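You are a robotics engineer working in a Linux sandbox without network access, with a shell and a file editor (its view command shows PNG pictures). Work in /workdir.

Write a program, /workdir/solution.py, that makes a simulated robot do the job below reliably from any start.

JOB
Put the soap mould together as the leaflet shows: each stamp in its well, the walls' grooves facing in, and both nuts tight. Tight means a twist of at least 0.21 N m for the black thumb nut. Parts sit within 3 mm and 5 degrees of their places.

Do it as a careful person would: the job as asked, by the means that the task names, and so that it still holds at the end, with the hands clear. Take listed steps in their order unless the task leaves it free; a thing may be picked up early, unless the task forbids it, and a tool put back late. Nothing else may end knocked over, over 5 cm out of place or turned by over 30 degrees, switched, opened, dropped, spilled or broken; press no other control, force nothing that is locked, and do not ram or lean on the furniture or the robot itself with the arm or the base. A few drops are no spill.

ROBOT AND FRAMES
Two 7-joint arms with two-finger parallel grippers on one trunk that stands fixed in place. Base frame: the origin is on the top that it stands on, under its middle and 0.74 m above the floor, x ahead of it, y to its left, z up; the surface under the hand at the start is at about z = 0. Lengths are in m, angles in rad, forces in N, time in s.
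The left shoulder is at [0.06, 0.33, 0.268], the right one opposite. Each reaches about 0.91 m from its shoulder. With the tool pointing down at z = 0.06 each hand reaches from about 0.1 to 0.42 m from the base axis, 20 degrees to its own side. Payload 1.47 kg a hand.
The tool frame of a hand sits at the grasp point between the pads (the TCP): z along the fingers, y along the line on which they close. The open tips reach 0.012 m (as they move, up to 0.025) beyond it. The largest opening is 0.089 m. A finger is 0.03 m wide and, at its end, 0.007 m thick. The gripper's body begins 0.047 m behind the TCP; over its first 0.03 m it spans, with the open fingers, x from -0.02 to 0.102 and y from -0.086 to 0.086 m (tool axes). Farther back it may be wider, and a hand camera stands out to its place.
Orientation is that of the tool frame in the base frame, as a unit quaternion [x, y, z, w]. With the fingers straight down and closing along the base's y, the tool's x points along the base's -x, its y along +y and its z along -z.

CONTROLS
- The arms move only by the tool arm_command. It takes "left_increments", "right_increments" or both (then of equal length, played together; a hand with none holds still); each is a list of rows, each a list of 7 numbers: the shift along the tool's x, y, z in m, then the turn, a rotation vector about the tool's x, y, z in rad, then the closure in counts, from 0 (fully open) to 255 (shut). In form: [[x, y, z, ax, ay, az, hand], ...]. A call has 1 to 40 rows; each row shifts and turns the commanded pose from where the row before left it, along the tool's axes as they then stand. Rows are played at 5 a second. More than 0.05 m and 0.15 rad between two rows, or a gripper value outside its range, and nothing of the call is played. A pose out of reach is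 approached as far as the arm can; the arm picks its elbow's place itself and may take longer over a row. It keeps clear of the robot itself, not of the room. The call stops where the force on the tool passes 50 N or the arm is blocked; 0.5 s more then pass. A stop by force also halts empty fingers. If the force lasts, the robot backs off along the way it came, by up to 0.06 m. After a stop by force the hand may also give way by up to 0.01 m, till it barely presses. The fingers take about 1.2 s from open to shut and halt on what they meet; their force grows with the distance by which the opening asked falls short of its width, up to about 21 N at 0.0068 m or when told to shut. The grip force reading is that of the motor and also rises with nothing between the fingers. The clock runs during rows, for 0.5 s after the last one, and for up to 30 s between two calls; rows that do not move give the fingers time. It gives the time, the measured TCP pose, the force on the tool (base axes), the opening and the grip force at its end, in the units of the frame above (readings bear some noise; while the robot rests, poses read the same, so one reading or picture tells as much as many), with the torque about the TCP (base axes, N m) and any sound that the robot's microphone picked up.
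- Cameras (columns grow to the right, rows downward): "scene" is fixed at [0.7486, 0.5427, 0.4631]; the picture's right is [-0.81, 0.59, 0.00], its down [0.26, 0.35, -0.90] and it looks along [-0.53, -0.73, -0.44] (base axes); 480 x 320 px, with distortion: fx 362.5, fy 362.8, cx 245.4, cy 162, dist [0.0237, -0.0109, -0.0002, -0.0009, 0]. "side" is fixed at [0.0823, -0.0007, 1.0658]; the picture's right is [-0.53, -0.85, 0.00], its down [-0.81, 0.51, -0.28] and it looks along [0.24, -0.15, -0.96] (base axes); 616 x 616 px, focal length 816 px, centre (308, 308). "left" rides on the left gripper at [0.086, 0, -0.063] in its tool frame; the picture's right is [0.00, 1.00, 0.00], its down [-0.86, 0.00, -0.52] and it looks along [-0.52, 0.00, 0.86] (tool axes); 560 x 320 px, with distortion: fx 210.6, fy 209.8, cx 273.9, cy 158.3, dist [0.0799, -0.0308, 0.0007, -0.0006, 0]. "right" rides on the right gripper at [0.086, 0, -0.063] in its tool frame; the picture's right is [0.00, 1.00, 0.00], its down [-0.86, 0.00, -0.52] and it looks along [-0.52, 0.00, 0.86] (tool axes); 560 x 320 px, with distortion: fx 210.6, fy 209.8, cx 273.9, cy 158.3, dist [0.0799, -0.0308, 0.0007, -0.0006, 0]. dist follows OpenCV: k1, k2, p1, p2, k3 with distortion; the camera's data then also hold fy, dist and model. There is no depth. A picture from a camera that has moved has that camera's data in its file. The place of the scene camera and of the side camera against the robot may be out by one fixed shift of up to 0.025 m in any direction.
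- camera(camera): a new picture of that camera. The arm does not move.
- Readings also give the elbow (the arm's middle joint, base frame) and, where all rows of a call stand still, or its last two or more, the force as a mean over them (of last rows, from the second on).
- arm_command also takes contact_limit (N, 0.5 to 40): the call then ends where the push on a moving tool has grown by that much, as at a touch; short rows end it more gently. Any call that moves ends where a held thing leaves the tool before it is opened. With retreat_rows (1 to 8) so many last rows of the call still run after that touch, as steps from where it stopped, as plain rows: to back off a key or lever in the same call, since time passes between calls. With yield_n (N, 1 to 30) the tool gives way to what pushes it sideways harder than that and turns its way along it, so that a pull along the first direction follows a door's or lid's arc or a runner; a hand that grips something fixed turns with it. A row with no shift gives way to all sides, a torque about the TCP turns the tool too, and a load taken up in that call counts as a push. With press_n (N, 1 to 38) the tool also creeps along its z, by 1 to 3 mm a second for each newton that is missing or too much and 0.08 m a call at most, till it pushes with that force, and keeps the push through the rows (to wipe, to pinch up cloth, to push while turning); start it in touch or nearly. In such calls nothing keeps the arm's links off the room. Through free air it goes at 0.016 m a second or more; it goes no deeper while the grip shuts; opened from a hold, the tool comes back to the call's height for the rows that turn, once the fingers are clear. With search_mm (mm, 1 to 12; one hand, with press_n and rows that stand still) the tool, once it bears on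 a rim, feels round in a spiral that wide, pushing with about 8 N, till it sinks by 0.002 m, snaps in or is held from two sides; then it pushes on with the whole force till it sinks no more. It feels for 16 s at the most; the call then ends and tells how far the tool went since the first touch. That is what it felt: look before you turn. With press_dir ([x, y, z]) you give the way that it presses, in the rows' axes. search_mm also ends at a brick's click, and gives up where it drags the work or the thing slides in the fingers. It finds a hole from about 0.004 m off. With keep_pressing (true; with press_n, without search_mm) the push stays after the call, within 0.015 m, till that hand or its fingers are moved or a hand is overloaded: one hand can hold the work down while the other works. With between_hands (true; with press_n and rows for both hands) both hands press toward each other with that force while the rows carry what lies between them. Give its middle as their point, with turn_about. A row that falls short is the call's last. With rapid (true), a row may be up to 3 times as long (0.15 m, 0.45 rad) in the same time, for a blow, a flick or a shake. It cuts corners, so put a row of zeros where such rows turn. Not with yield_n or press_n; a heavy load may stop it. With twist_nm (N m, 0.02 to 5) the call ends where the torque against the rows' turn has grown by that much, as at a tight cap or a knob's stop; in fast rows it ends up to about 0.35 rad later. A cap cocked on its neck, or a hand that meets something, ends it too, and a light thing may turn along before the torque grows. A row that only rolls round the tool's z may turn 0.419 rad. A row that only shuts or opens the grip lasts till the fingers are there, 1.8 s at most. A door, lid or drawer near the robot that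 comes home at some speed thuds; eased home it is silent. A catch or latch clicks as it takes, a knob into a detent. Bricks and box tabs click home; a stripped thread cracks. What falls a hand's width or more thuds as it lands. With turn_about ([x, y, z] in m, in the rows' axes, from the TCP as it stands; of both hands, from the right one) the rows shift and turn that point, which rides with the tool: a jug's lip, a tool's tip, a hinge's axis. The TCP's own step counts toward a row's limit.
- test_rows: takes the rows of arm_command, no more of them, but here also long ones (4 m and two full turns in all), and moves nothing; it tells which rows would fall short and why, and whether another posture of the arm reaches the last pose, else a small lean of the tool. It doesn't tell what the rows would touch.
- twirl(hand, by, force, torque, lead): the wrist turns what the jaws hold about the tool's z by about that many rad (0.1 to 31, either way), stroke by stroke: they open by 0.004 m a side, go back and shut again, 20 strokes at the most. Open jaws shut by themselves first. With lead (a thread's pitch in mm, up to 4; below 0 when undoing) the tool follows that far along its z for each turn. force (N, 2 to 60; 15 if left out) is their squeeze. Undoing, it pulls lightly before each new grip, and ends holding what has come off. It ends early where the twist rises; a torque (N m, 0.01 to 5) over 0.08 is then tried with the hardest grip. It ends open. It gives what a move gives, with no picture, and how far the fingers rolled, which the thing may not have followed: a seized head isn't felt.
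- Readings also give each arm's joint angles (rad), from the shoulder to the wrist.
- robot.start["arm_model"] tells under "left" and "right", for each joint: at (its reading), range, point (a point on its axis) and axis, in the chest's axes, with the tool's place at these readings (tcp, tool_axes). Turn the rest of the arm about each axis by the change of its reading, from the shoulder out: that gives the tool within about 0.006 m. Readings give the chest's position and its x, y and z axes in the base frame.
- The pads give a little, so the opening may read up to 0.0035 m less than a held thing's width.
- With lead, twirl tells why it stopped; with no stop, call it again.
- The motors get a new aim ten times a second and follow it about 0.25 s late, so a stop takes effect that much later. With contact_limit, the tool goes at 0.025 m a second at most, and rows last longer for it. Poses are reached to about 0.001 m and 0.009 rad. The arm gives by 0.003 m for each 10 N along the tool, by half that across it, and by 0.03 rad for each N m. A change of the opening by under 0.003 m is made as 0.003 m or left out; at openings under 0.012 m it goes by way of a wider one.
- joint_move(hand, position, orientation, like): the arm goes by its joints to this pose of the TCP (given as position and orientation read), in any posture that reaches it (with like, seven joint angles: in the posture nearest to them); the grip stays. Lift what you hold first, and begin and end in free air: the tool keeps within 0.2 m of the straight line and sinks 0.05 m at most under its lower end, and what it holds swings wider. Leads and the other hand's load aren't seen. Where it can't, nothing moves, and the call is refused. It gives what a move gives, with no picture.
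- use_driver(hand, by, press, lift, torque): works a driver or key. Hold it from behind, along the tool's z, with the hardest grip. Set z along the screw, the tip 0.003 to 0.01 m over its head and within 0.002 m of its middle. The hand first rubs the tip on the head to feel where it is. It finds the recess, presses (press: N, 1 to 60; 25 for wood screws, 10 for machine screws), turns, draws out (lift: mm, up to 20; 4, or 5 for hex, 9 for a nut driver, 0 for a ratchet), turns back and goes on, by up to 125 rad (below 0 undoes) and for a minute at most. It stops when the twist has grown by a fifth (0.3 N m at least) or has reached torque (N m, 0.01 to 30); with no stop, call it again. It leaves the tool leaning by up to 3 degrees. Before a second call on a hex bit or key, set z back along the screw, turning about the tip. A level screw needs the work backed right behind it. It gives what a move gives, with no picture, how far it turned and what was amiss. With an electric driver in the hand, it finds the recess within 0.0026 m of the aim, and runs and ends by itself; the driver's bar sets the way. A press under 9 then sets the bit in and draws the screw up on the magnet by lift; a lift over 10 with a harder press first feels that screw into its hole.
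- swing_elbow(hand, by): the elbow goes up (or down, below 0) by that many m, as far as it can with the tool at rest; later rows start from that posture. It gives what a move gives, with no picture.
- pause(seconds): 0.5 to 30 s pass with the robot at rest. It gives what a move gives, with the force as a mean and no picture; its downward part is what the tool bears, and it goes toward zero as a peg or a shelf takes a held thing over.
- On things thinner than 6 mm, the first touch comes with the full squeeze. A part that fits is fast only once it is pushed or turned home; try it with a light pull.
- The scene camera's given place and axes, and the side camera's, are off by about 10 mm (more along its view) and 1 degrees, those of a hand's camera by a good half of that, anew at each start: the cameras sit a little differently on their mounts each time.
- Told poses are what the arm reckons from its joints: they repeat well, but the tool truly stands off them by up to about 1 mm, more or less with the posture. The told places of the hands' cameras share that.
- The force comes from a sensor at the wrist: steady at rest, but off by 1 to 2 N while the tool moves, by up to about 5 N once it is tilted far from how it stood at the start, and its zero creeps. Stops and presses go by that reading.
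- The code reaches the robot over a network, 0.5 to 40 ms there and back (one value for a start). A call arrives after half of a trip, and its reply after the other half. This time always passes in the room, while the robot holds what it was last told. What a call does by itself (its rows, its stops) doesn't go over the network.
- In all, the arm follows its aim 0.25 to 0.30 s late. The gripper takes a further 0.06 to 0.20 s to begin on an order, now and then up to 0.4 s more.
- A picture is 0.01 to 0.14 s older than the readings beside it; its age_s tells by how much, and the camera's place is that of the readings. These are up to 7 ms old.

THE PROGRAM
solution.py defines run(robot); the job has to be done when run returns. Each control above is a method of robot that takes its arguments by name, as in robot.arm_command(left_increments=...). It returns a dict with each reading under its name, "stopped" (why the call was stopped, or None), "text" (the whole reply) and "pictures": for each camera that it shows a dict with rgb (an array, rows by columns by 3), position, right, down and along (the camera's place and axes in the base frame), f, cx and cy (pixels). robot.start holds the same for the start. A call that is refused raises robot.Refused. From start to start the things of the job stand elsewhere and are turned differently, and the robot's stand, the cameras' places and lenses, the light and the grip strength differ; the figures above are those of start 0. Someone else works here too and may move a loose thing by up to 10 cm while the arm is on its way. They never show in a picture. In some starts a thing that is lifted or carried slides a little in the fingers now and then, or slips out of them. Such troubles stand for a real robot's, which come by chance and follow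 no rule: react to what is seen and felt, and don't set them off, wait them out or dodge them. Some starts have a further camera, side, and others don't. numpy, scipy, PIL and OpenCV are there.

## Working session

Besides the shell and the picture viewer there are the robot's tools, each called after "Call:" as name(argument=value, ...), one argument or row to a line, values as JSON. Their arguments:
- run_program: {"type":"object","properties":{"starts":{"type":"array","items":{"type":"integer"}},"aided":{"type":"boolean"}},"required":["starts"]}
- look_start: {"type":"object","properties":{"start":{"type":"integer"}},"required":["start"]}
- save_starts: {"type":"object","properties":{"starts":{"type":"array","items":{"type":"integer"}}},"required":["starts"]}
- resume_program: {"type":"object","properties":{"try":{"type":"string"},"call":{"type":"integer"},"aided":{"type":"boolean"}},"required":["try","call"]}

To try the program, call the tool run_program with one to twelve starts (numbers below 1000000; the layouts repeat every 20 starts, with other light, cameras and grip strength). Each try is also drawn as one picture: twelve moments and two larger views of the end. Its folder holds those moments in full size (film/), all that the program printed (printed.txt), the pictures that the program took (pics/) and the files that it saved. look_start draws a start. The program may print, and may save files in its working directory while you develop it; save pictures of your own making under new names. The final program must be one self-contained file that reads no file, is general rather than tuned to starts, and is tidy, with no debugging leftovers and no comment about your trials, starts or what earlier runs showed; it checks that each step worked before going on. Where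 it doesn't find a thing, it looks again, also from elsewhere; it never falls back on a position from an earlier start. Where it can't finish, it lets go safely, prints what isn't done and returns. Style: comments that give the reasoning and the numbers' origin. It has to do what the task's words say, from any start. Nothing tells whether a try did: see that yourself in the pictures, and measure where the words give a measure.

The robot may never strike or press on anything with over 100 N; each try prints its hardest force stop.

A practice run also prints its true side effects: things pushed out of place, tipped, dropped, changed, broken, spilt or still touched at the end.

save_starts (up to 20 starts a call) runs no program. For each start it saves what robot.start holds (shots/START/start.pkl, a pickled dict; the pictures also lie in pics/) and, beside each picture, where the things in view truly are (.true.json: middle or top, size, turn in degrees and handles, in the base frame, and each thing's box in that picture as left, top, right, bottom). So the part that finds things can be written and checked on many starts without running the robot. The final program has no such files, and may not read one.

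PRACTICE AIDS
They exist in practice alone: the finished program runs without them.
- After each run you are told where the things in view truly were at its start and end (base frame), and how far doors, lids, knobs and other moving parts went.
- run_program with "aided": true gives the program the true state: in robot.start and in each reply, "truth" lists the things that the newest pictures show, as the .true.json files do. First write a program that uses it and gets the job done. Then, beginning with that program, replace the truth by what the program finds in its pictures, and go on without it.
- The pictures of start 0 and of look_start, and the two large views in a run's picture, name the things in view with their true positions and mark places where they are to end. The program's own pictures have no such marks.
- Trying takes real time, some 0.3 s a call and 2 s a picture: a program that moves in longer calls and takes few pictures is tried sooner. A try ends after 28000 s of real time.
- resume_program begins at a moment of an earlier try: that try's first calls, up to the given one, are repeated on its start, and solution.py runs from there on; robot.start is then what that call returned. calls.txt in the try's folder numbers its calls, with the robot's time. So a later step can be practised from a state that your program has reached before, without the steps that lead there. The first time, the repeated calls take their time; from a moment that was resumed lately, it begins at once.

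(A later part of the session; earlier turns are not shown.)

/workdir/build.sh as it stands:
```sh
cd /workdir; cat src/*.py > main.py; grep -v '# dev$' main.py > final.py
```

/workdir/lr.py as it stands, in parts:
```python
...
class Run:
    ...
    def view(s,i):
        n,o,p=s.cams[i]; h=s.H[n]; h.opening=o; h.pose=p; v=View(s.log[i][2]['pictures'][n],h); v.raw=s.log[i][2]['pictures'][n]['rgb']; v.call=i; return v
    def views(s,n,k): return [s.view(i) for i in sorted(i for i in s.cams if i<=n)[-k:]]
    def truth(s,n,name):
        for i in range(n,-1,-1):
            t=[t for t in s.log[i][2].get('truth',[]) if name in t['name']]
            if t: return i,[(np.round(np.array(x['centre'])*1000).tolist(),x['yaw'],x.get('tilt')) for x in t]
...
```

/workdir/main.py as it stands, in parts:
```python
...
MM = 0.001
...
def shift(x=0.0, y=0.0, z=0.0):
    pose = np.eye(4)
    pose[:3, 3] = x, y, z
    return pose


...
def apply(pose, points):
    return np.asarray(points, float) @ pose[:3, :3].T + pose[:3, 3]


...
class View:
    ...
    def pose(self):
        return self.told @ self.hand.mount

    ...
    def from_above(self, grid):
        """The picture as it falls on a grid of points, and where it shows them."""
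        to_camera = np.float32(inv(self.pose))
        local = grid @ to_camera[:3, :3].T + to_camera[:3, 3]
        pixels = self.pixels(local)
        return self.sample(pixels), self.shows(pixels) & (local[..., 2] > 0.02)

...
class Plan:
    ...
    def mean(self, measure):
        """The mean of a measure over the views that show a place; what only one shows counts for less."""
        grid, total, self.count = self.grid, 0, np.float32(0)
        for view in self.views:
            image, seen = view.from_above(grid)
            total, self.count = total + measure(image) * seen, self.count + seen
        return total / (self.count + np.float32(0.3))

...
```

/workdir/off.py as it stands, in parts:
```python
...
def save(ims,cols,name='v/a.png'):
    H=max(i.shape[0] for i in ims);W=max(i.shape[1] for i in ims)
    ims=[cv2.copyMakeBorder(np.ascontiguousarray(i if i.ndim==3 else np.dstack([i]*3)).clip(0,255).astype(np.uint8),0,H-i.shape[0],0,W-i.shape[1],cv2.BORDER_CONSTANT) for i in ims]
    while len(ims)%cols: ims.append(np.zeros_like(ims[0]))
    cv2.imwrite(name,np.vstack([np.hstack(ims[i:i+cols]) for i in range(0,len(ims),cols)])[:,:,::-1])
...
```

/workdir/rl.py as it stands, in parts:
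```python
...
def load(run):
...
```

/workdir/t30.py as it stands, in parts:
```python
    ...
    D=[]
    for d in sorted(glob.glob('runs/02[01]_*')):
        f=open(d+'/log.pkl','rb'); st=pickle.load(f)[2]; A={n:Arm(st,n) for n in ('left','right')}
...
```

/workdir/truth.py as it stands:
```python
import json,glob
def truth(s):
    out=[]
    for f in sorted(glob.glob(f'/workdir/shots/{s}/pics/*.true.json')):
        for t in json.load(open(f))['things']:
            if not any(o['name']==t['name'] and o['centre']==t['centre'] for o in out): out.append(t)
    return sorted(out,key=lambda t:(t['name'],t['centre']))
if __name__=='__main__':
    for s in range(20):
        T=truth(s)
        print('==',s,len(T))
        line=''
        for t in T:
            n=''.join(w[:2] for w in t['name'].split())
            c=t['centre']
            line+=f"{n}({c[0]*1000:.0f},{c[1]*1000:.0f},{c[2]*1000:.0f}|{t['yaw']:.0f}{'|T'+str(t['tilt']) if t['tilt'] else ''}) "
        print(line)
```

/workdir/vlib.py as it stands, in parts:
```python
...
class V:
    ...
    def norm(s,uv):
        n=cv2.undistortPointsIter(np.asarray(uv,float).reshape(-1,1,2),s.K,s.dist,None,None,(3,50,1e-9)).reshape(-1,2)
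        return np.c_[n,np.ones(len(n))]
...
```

Call:
run_program(
  starts=[140,147],
)

```text
start 140: the program ran to its end; ended at 1570 s after 833 calls; force stops 0; side effects: none; picture: runs/022_start140/film.png
truly, at the start (base frame, m): soap mould base middle [0.367, -0.155, 0.047], turned -88.0 degrees; long wall middle [0.239, 0.149, 0.028], turned 90.0 degrees; short wall middle [0.395, 0.213, 0.028], turned 90.0 degrees; cross divider middle [0.447, 0.215, 0.028], turned -90.0 degrees; long wall middle [0.291, 0.149, 0.028], turned 90.0 degrees; short wall middle [0.395, 0.085, 0.028], turned 90.0 degrees; cross divider middle [0.447, 0.081, 0.028], turned -90.0 degrees; long divider middle [0.343, 0.149, 0.028], turned -90.0 degrees; lavender stamp middle [0.222, -0.318, 0.007], turned -157.0 degrees; lavender stamp middle [0.233, -0.383, 0.015], turned -149.0 degrees; pine stamp middle [0.398, -0.376, 0.015], turned 177.0 degrees; pine stamp middle [0.399, -0.434, 0.015], turned -176.0 degrees; honey stamp middle [0.451, -0.366, 0.015], turned -90.0 degrees; honey stamp middle [0.451, -0.436, 0.015], turned -90.0 degrees; clamp bar middle [0.37, -0.499, 0.022], turned -4.0 degrees; black thumb nut middle [0.335, -0.578, 0.009], turned 124.0 degrees
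truly, at the end (base frame, m): soap mould base middle [0.367, -0.155, 0.047], turned -88.0 degrees; long wall middle [0.424, -0.153, 0.053], turned 92.0 degrees; short wall middle [0.371, -0.252, 0.053], turned 2.0 degrees; cross divider middle [0.369, -0.186, 0.053], turned 2.0 degrees; long wall middle [0.31, -0.158, 0.053], turned -88.0 degrees; short wall middle [0.363, -0.059, 0.053], turned -178.0 degrees; cross divider middle [0.367, -0.124, 0.053], turned 2.0 degrees; long divider middle [0.367, -0.155, 0.053], turned -88.0 degrees; lavender stamp middle [0.392, -0.092, 0.035], turned 10.0 degrees; lavender stamp middle [0.338, -0.095, 0.035], turned -177.0 degrees; pine stamp middle [0.34, -0.156, 0.035], turned 164.0 degrees; pine stamp middle [0.395, -0.155, 0.035], turned -129.0 degrees; honey stamp middle [0.397, -0.216, 0.035], turned -105.0 degrees; honey stamp middle [0.343, -0.219, 0.035], turned -16.0 degrees; clamp bar middle [0.367, -0.155, 0.079], turned 92.0 degrees; black thumb nut middle [0.372, -0.287, 0.094], turned -171.0 degrees
Trying again: the honey stamp is no longer where it was.
Trying again: the long wall slipped out of the fingers.
The mould is together and both nuts are tight.

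start 147: the program ran to its end; ended at 1813 s after 824 calls; force stops 0; side effects: none; picture: runs/022_start147/film.png
truly, at the start (base frame, m): soap mould base middle [0.323, -0.114, 0.047], turned 12.0 degrees; long wall middle [0.23, 0.195, 0.028], turned 90.0 degrees; short wall middle [0.386, 0.259, 0.028], turned 90.0 degrees; cross divider middle [0.438, 0.262, 0.028], turned -90.0 degrees; long wall middle [0.282, 0.195, 0.028], turned 90.0 degrees; short wall middle [0.333, 0.028, 0.005], turned -159.0 degrees; cross divider middle [0.438, 0.128, 0.028], turned -90.0 degrees; long divider middle [0.334, 0.195, 0.028], turned -90.0 degrees; lavender stamp middle [0.306, -0.393, 0.015], turned -91.0 degrees; lavender stamp middle [0.359, -0.261, 0.007], turned -164.0 degrees; pine stamp middle [0.379, -0.316, 0.015], turned -90.0 degrees; pine stamp middle [0.379, -0.386, 0.015], turned -90.0 degrees; honey stamp middle [0.454, -0.299, 0.015], turned 106.0 degrees; honey stamp middle [0.451, -0.386, 0.015], turned -90.0 degrees; clamp bar middle [0.35, -0.449, 0.022], turned 0.0 degrees; black thumb nut middle [0.254, -0.264, 0.015], turned 173.0 degrees
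truly, at the end (base frame, m): soap mould base middle [0.323, -0.114, 0.047], turned 12.0 degrees; long wall middle [0.311, -0.057, 0.053], turned -168.0 degrees; short wall middle [0.417, -0.094, 0.053], turned 102.0 degrees; cross divider middle [0.292, -0.12, 0.053], turned -78.0 degrees; long wall middle [0.334, -0.169, 0.053], turned 12.0 degrees; short wall middle [0.228, -0.133, 0.053], turned 102.0 degrees; cross divider middle [0.353, -0.108, 0.053], turned -78.0 degrees; long divider middle [0.322, -0.114, 0.053], turned 12.0 degrees; lavender stamp middle [0.378, -0.074, 0.035], turned -94.0 degrees; lavender stamp middle [0.389, -0.127, 0.035], turned 73.0 degrees; pine stamp middle [0.328, -0.14, 0.035], turned -33.0 degrees; pine stamp middle [0.318, -0.087, 0.035], turned -33.0 degrees; honey stamp middle [0.257, -0.1, 0.035], turned 103.0 degrees; honey stamp middle [0.267, -0.152, 0.035], turned -48.0 degrees; clamp bar middle [0.323, -0.113, 0.079], turned 12.0 degrees; black thumb nut middle [0.452, -0.086, 0.093], turned -152.0 degrees
The mould is together and both nuts are tight.
```

```bash
cd /workdir && cp final.py final_022.py && rm -rf src_022 && cp -r src src_022; ls runs | tail -3
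```

```text
021_start135
022_start140
022_start147
```

View /workdir/runs/022_start147/film.png

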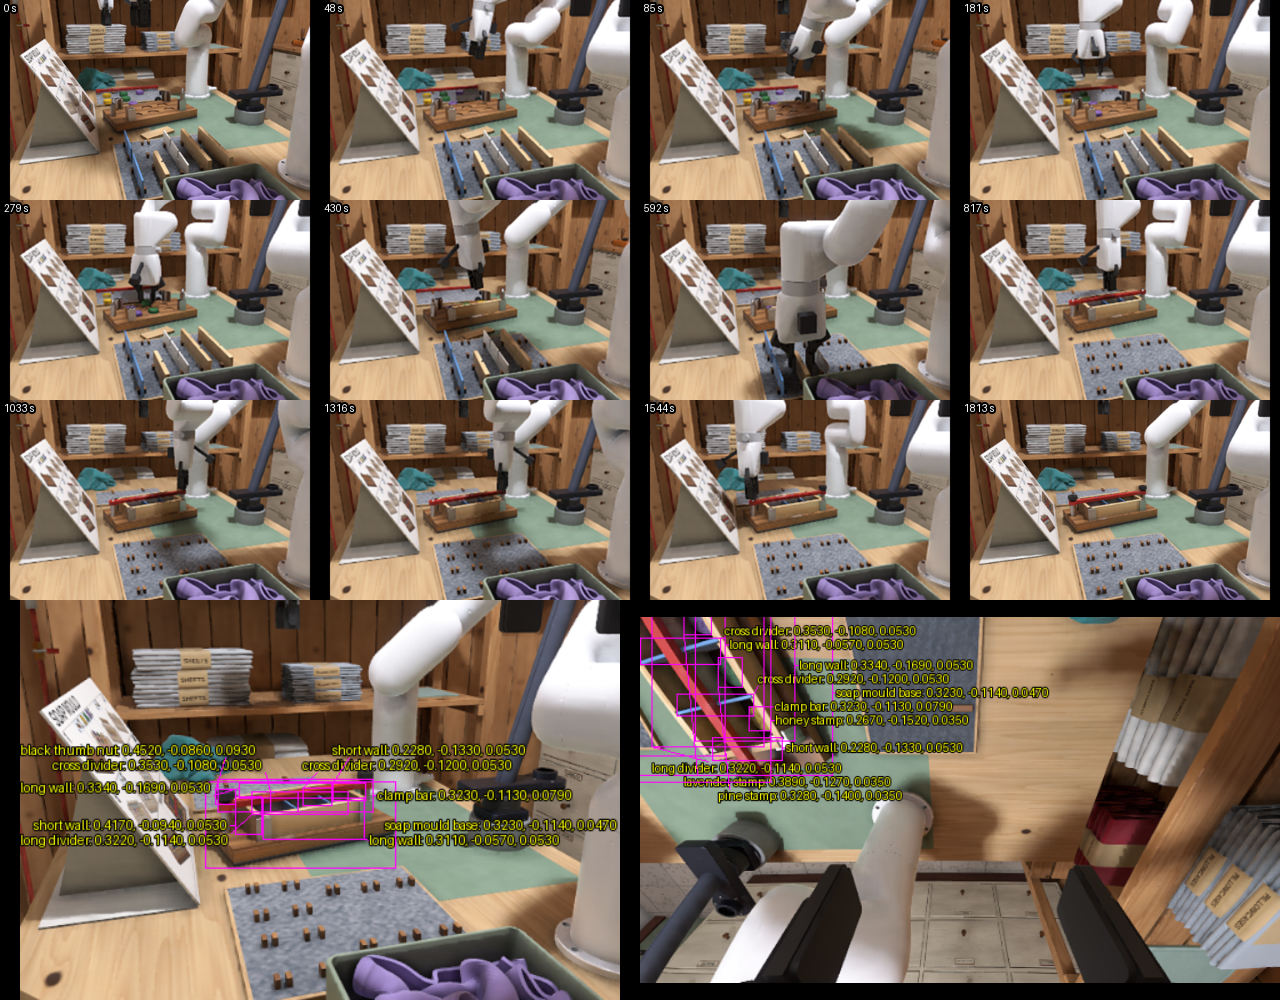

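```bash
cd /workdir && export OMP_NUM_THREADS=1 OPENBLAS_NUM_THREADS=1 && python - <<'EOF'
from lr import *
from truth import truth
print([(n,[t['yaw'] for t in truth(n) if 'base' in t['name']][0]) for n in range(20)])
out=[]
for run in ('021_start127','021_start135','020_start114'):
    R=Run(run,80); J=R.J
    V=[v for v in R.views(R.first,10) if v.hand.name=='left']; b=J.bases[V[0].hand]
    x,y=np.meshgrid(np.arange(-165,165,0.55)*MM,np.arange(90,-90,-0.55)*MM)
    g=np.float32(apply(b,np.stack([x,y,0*x],-1)))
    for v in (V[0],V[2]):
        im=v.from_above(g)[0]; out.append((255*(im/255)**0.7).astype(np.uint8))
save(out,2)
EOF
ls start0/pics; python -c "
import json;print(json.load(open('/workdir/shots/7/pics/000_scene.true.json')) if 0 else '')"; ls shots/7 shots/7/pics
```

```text
[(0, -88.0), (1, -88.0), (2, -9.0), (3, -95.0), (4, -91.0), (5, -90.0), (6, -92.0), (7, 12.0), (8, -92.0), (9, -90.0), (10, -24.0), (11, 179.0), (12, -90.0), (13, -91.0), (14, 179.0), (15, -13.0), (16, -180.0), (17, 179.0), (18, -90.0), (19, -90.0)]
000_left.json
000_left.png
000_right.json
000_right.png
000_scene.json
000_scene.png
000_side.json
000_side.png

shots/7:
pics
start.pkl

shots/7/pics:
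000_left.json
000_left.png
000_left.true.json
000_right.json
000_right.png
000_right.true.json
000_scene.json
000_scene.png
000_scene.true.json
000_side.json
000_side.png
000_side.true.json
```

View /workdir/v/a.png

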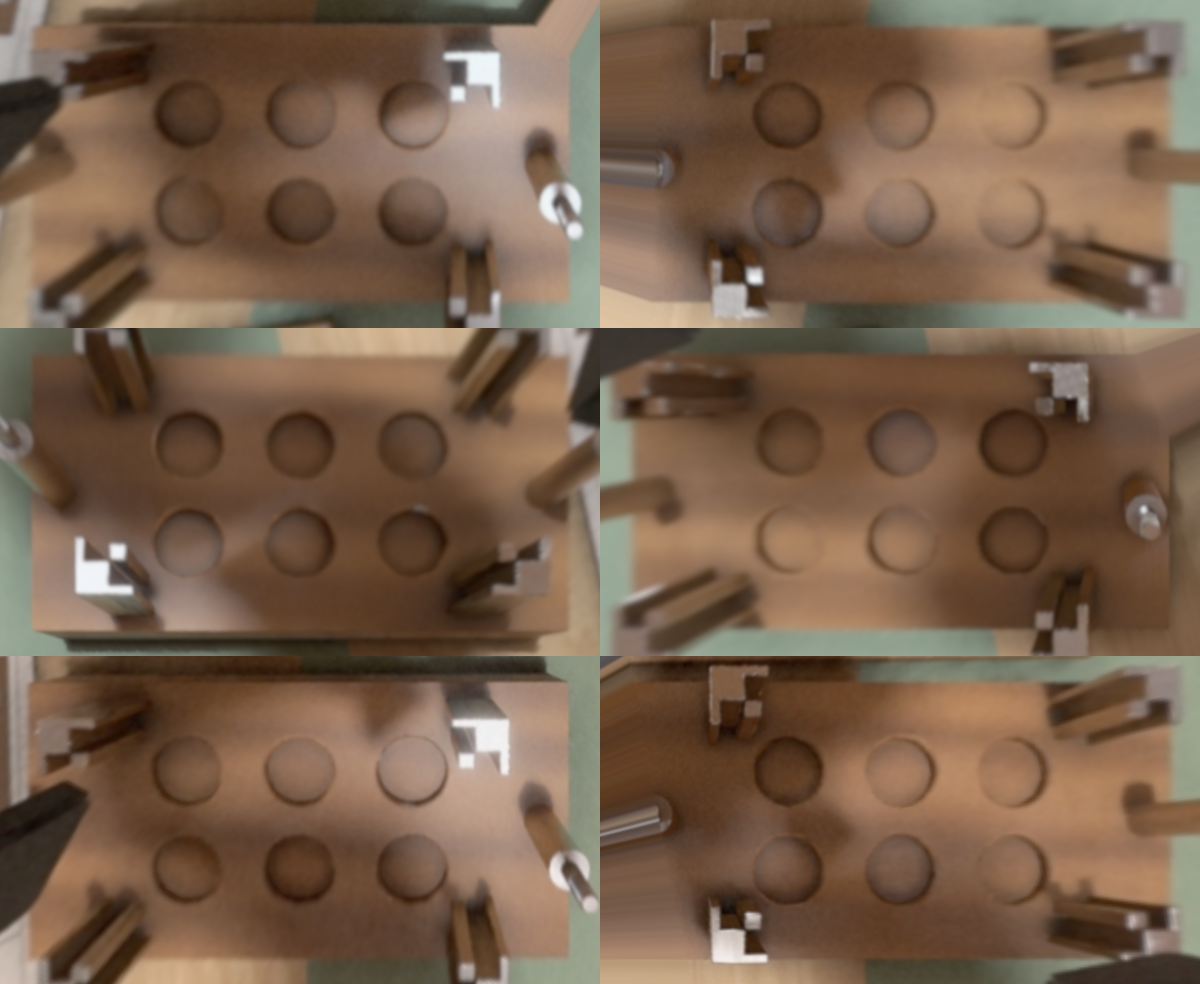

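```bash
cd /workdir && export OMP_NUM_THREADS=1 OPENBLAS_NUM_THREADS=1 && python - <<'EOF'
from lr import *
import json
print(json.load(open('shots/7/pics/000_scene.true.json')).keys() if isinstance(json.load(open('shots/7/pics/000_scene.true.json')),dict) else '')
j=json.load(open('shots/7/pics/000_scene.true.json')); j=j if isinstance(j,list) else list(j.values())[0]
print([t for t in j if 'base' in t['name'] or 'lav' in t['name']])
R=Run('021_start127',900); J=R.J; L=J.leaflet[0].pose@shift(z=0.075)
x,y=np.meshgrid(np.arange(150,-150,-0.4)*MM,np.arange(212,-212,-0.4)*MM,indexing='ij')
g=np.float32(apply(L,np.stack([x,y,0*x],-1))); best=np.zeros(x.shape); im=np.zeros(x.shape+(3,))
for i in list(R.cams)[:170]:
    v=R.view(i); a,seen=v.from_above(g); d=g-v.pose[:3,3]; r=np.linalg.norm(d,axis=-1); w=seen*abs(d@L[:3,2])/r**3*(r/np.maximum(d@v.pose[:3,2],.01))**1.5
    im[w>best]=a[w>best]; best=np.maximum(best,w)
save([im.clip(0,255).astype(np.uint8)],1)
EOF
```

```text
dict_keys(['time_s', 'things'])Traceback (most recent call last):
  File "<stdin>", line 5, in <module>
TypeError: 'float' object is not iterable
```

View /workdir/v/a.png

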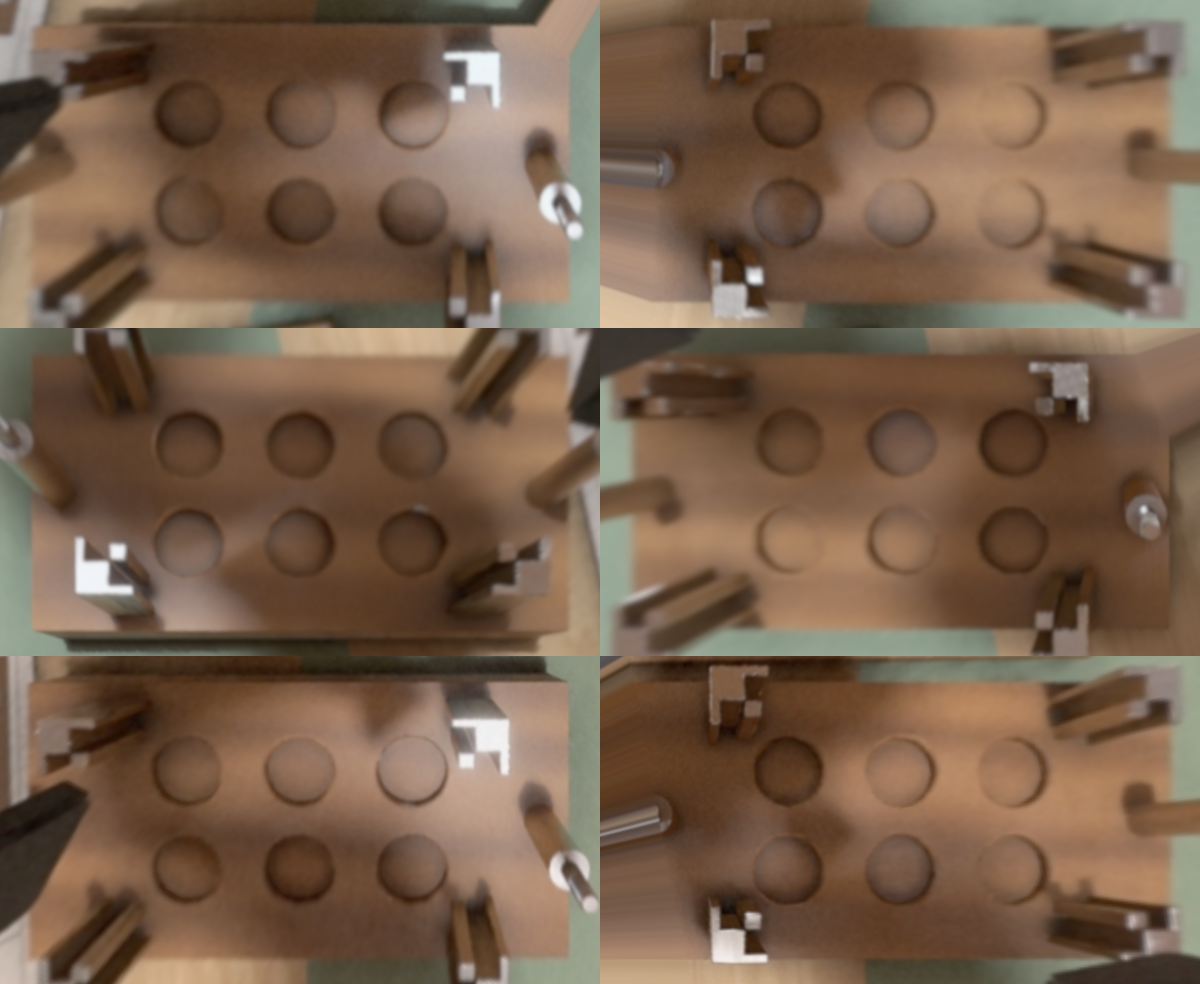

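```bash
cd /workdir && export OMP_NUM_THREADS=1 OPENBLAS_NUM_THREADS=1 && python - <<'EOF'
from lr import *
import json
j=json.load(open('shots/7/pics/000_scene.true.json'))['things']
print([t for t in j if 'base' in t['name'] or 'lav' in t['name']][:2])
R=Run('021_start127',900); J=R.J; L=J.leaflet[0].pose@shift(z=0.075)
x,y=np.meshgrid(np.arange(150,-150,-0.4)*MM,np.arange(212,-212,-0.4)*MM,indexing='ij')
g=np.float32(apply(L,np.stack([x,y,0*x],-1))); best=np.zeros(x.shape); im=np.zeros(x.shape+(3,))
for i in list(R.cams)[:170]:
    v=R.view(i); a,seen=v.from_above(g); d=g-v.pose[:3,3]; r=np.linalg.norm(d,axis=-1); w=seen*abs(d@L[:3,2])/r**3*(r/np.maximum(d@v.pose[:3,2],.01))**1.5
    im[w>best]=a[w>best]; best=np.maximum(best,w)
save([im.clip(0,255).astype(np.uint8)],1)
EOF
```

```text
[{'name': 'soap mould base', 'centre': [0.323, -0.114, 0.047], 'size': [0.296, 0.152, 0.093], 'yaw': 12.0, 'tilt': 0, 'foot_top_z': [0.0, 0.093], 'box': [157, 160, 299, 218]}, {'name': 'lavender stamp', 'centre': [0.306, -0.393, 0.015], 'size': [0.036, 0.036, 0.014], 'yaw': -91.0, 'tilt': 0, 'foot_top_z': [0.008, 0.023], 'box': [226, 162, 238, 169]}]
```

View /workdir/v/a.png

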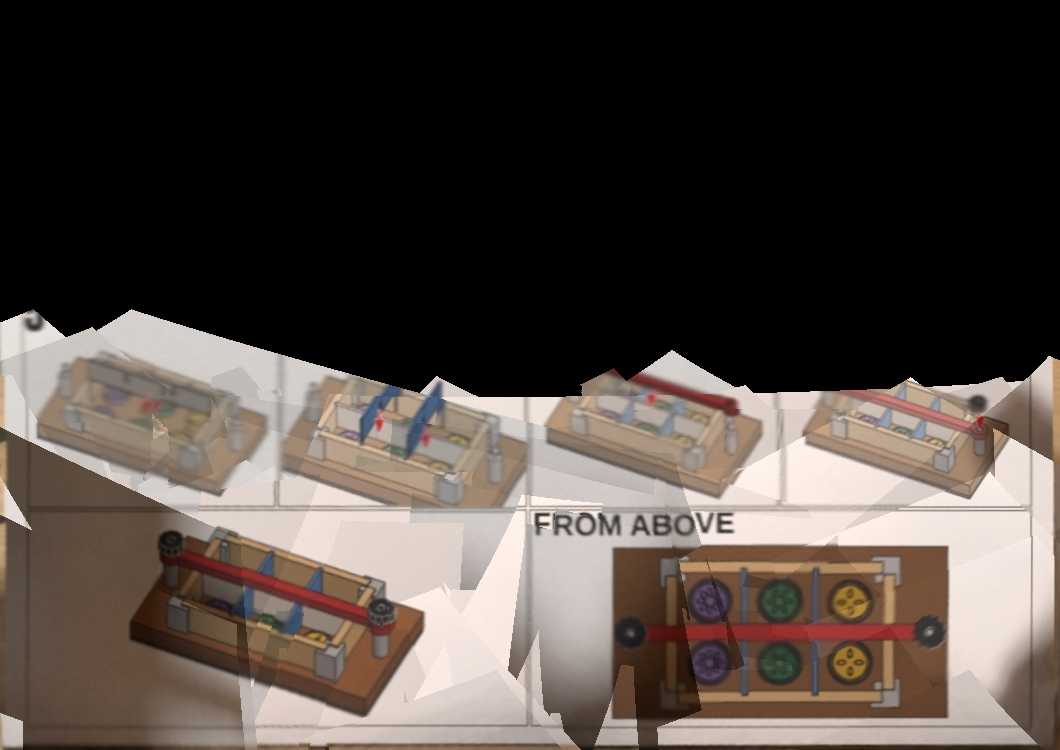

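```bash
cd /workdir && export OMP_NUM_THREADS=1 OPENBLAS_NUM_THREADS=1 && python - <<'EOF'
from lr import *
out=[]
for d in sorted(glob.glob('runs/02[01]_*')):
    R=Run(d[5:],85 if '133' not in d else 160); J=R.J; L=J.leaflet[0].pose@shift(z=0.075)
    x,y=np.meshgrid(np.arange(-62,-142,-0.75)*MM,np.arange(-25,-175,-0.75)*MM,indexing='ij')
    g=np.float32(apply(L,np.stack([x,y,0*x],-1))); c=[]
    for i in R.cams:
        v=R.view(i); a,seen=v.from_above(g); c.append((seen.mean()*a.mean()**.3,i,a))
    a=max(c,key=lambda z:z[0])[2]; a=(255*(a/a.max())**0.7).astype(np.uint8); cv2.putText(a,d[-3:],(2,12),0,0.4,(255,255,0),1); out.append(a)
save(out,6)
EOF
```

```text
(no output)
```

View /workdir/v/a.png

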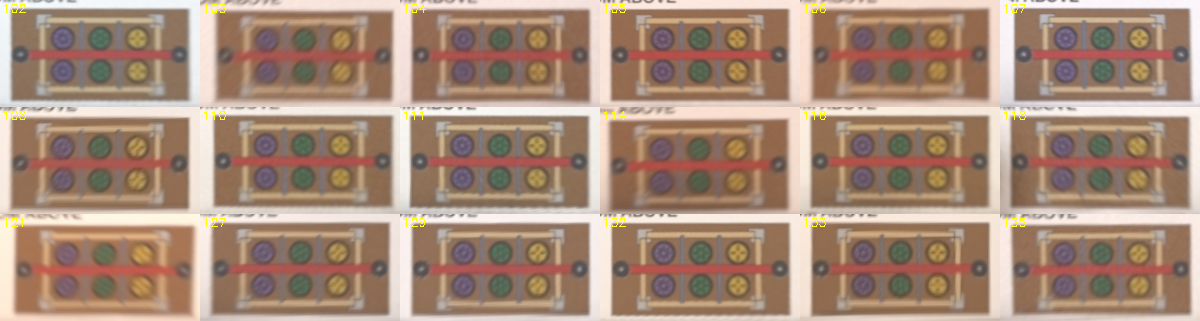

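```bash
cd /workdir; sh build.sh && cp main.py solution.py; df -h /workdir | tail -1; du -sh runs
```

```text
/dev/vda        252G  6.3G   75G   8% /
4.3G	runs
```

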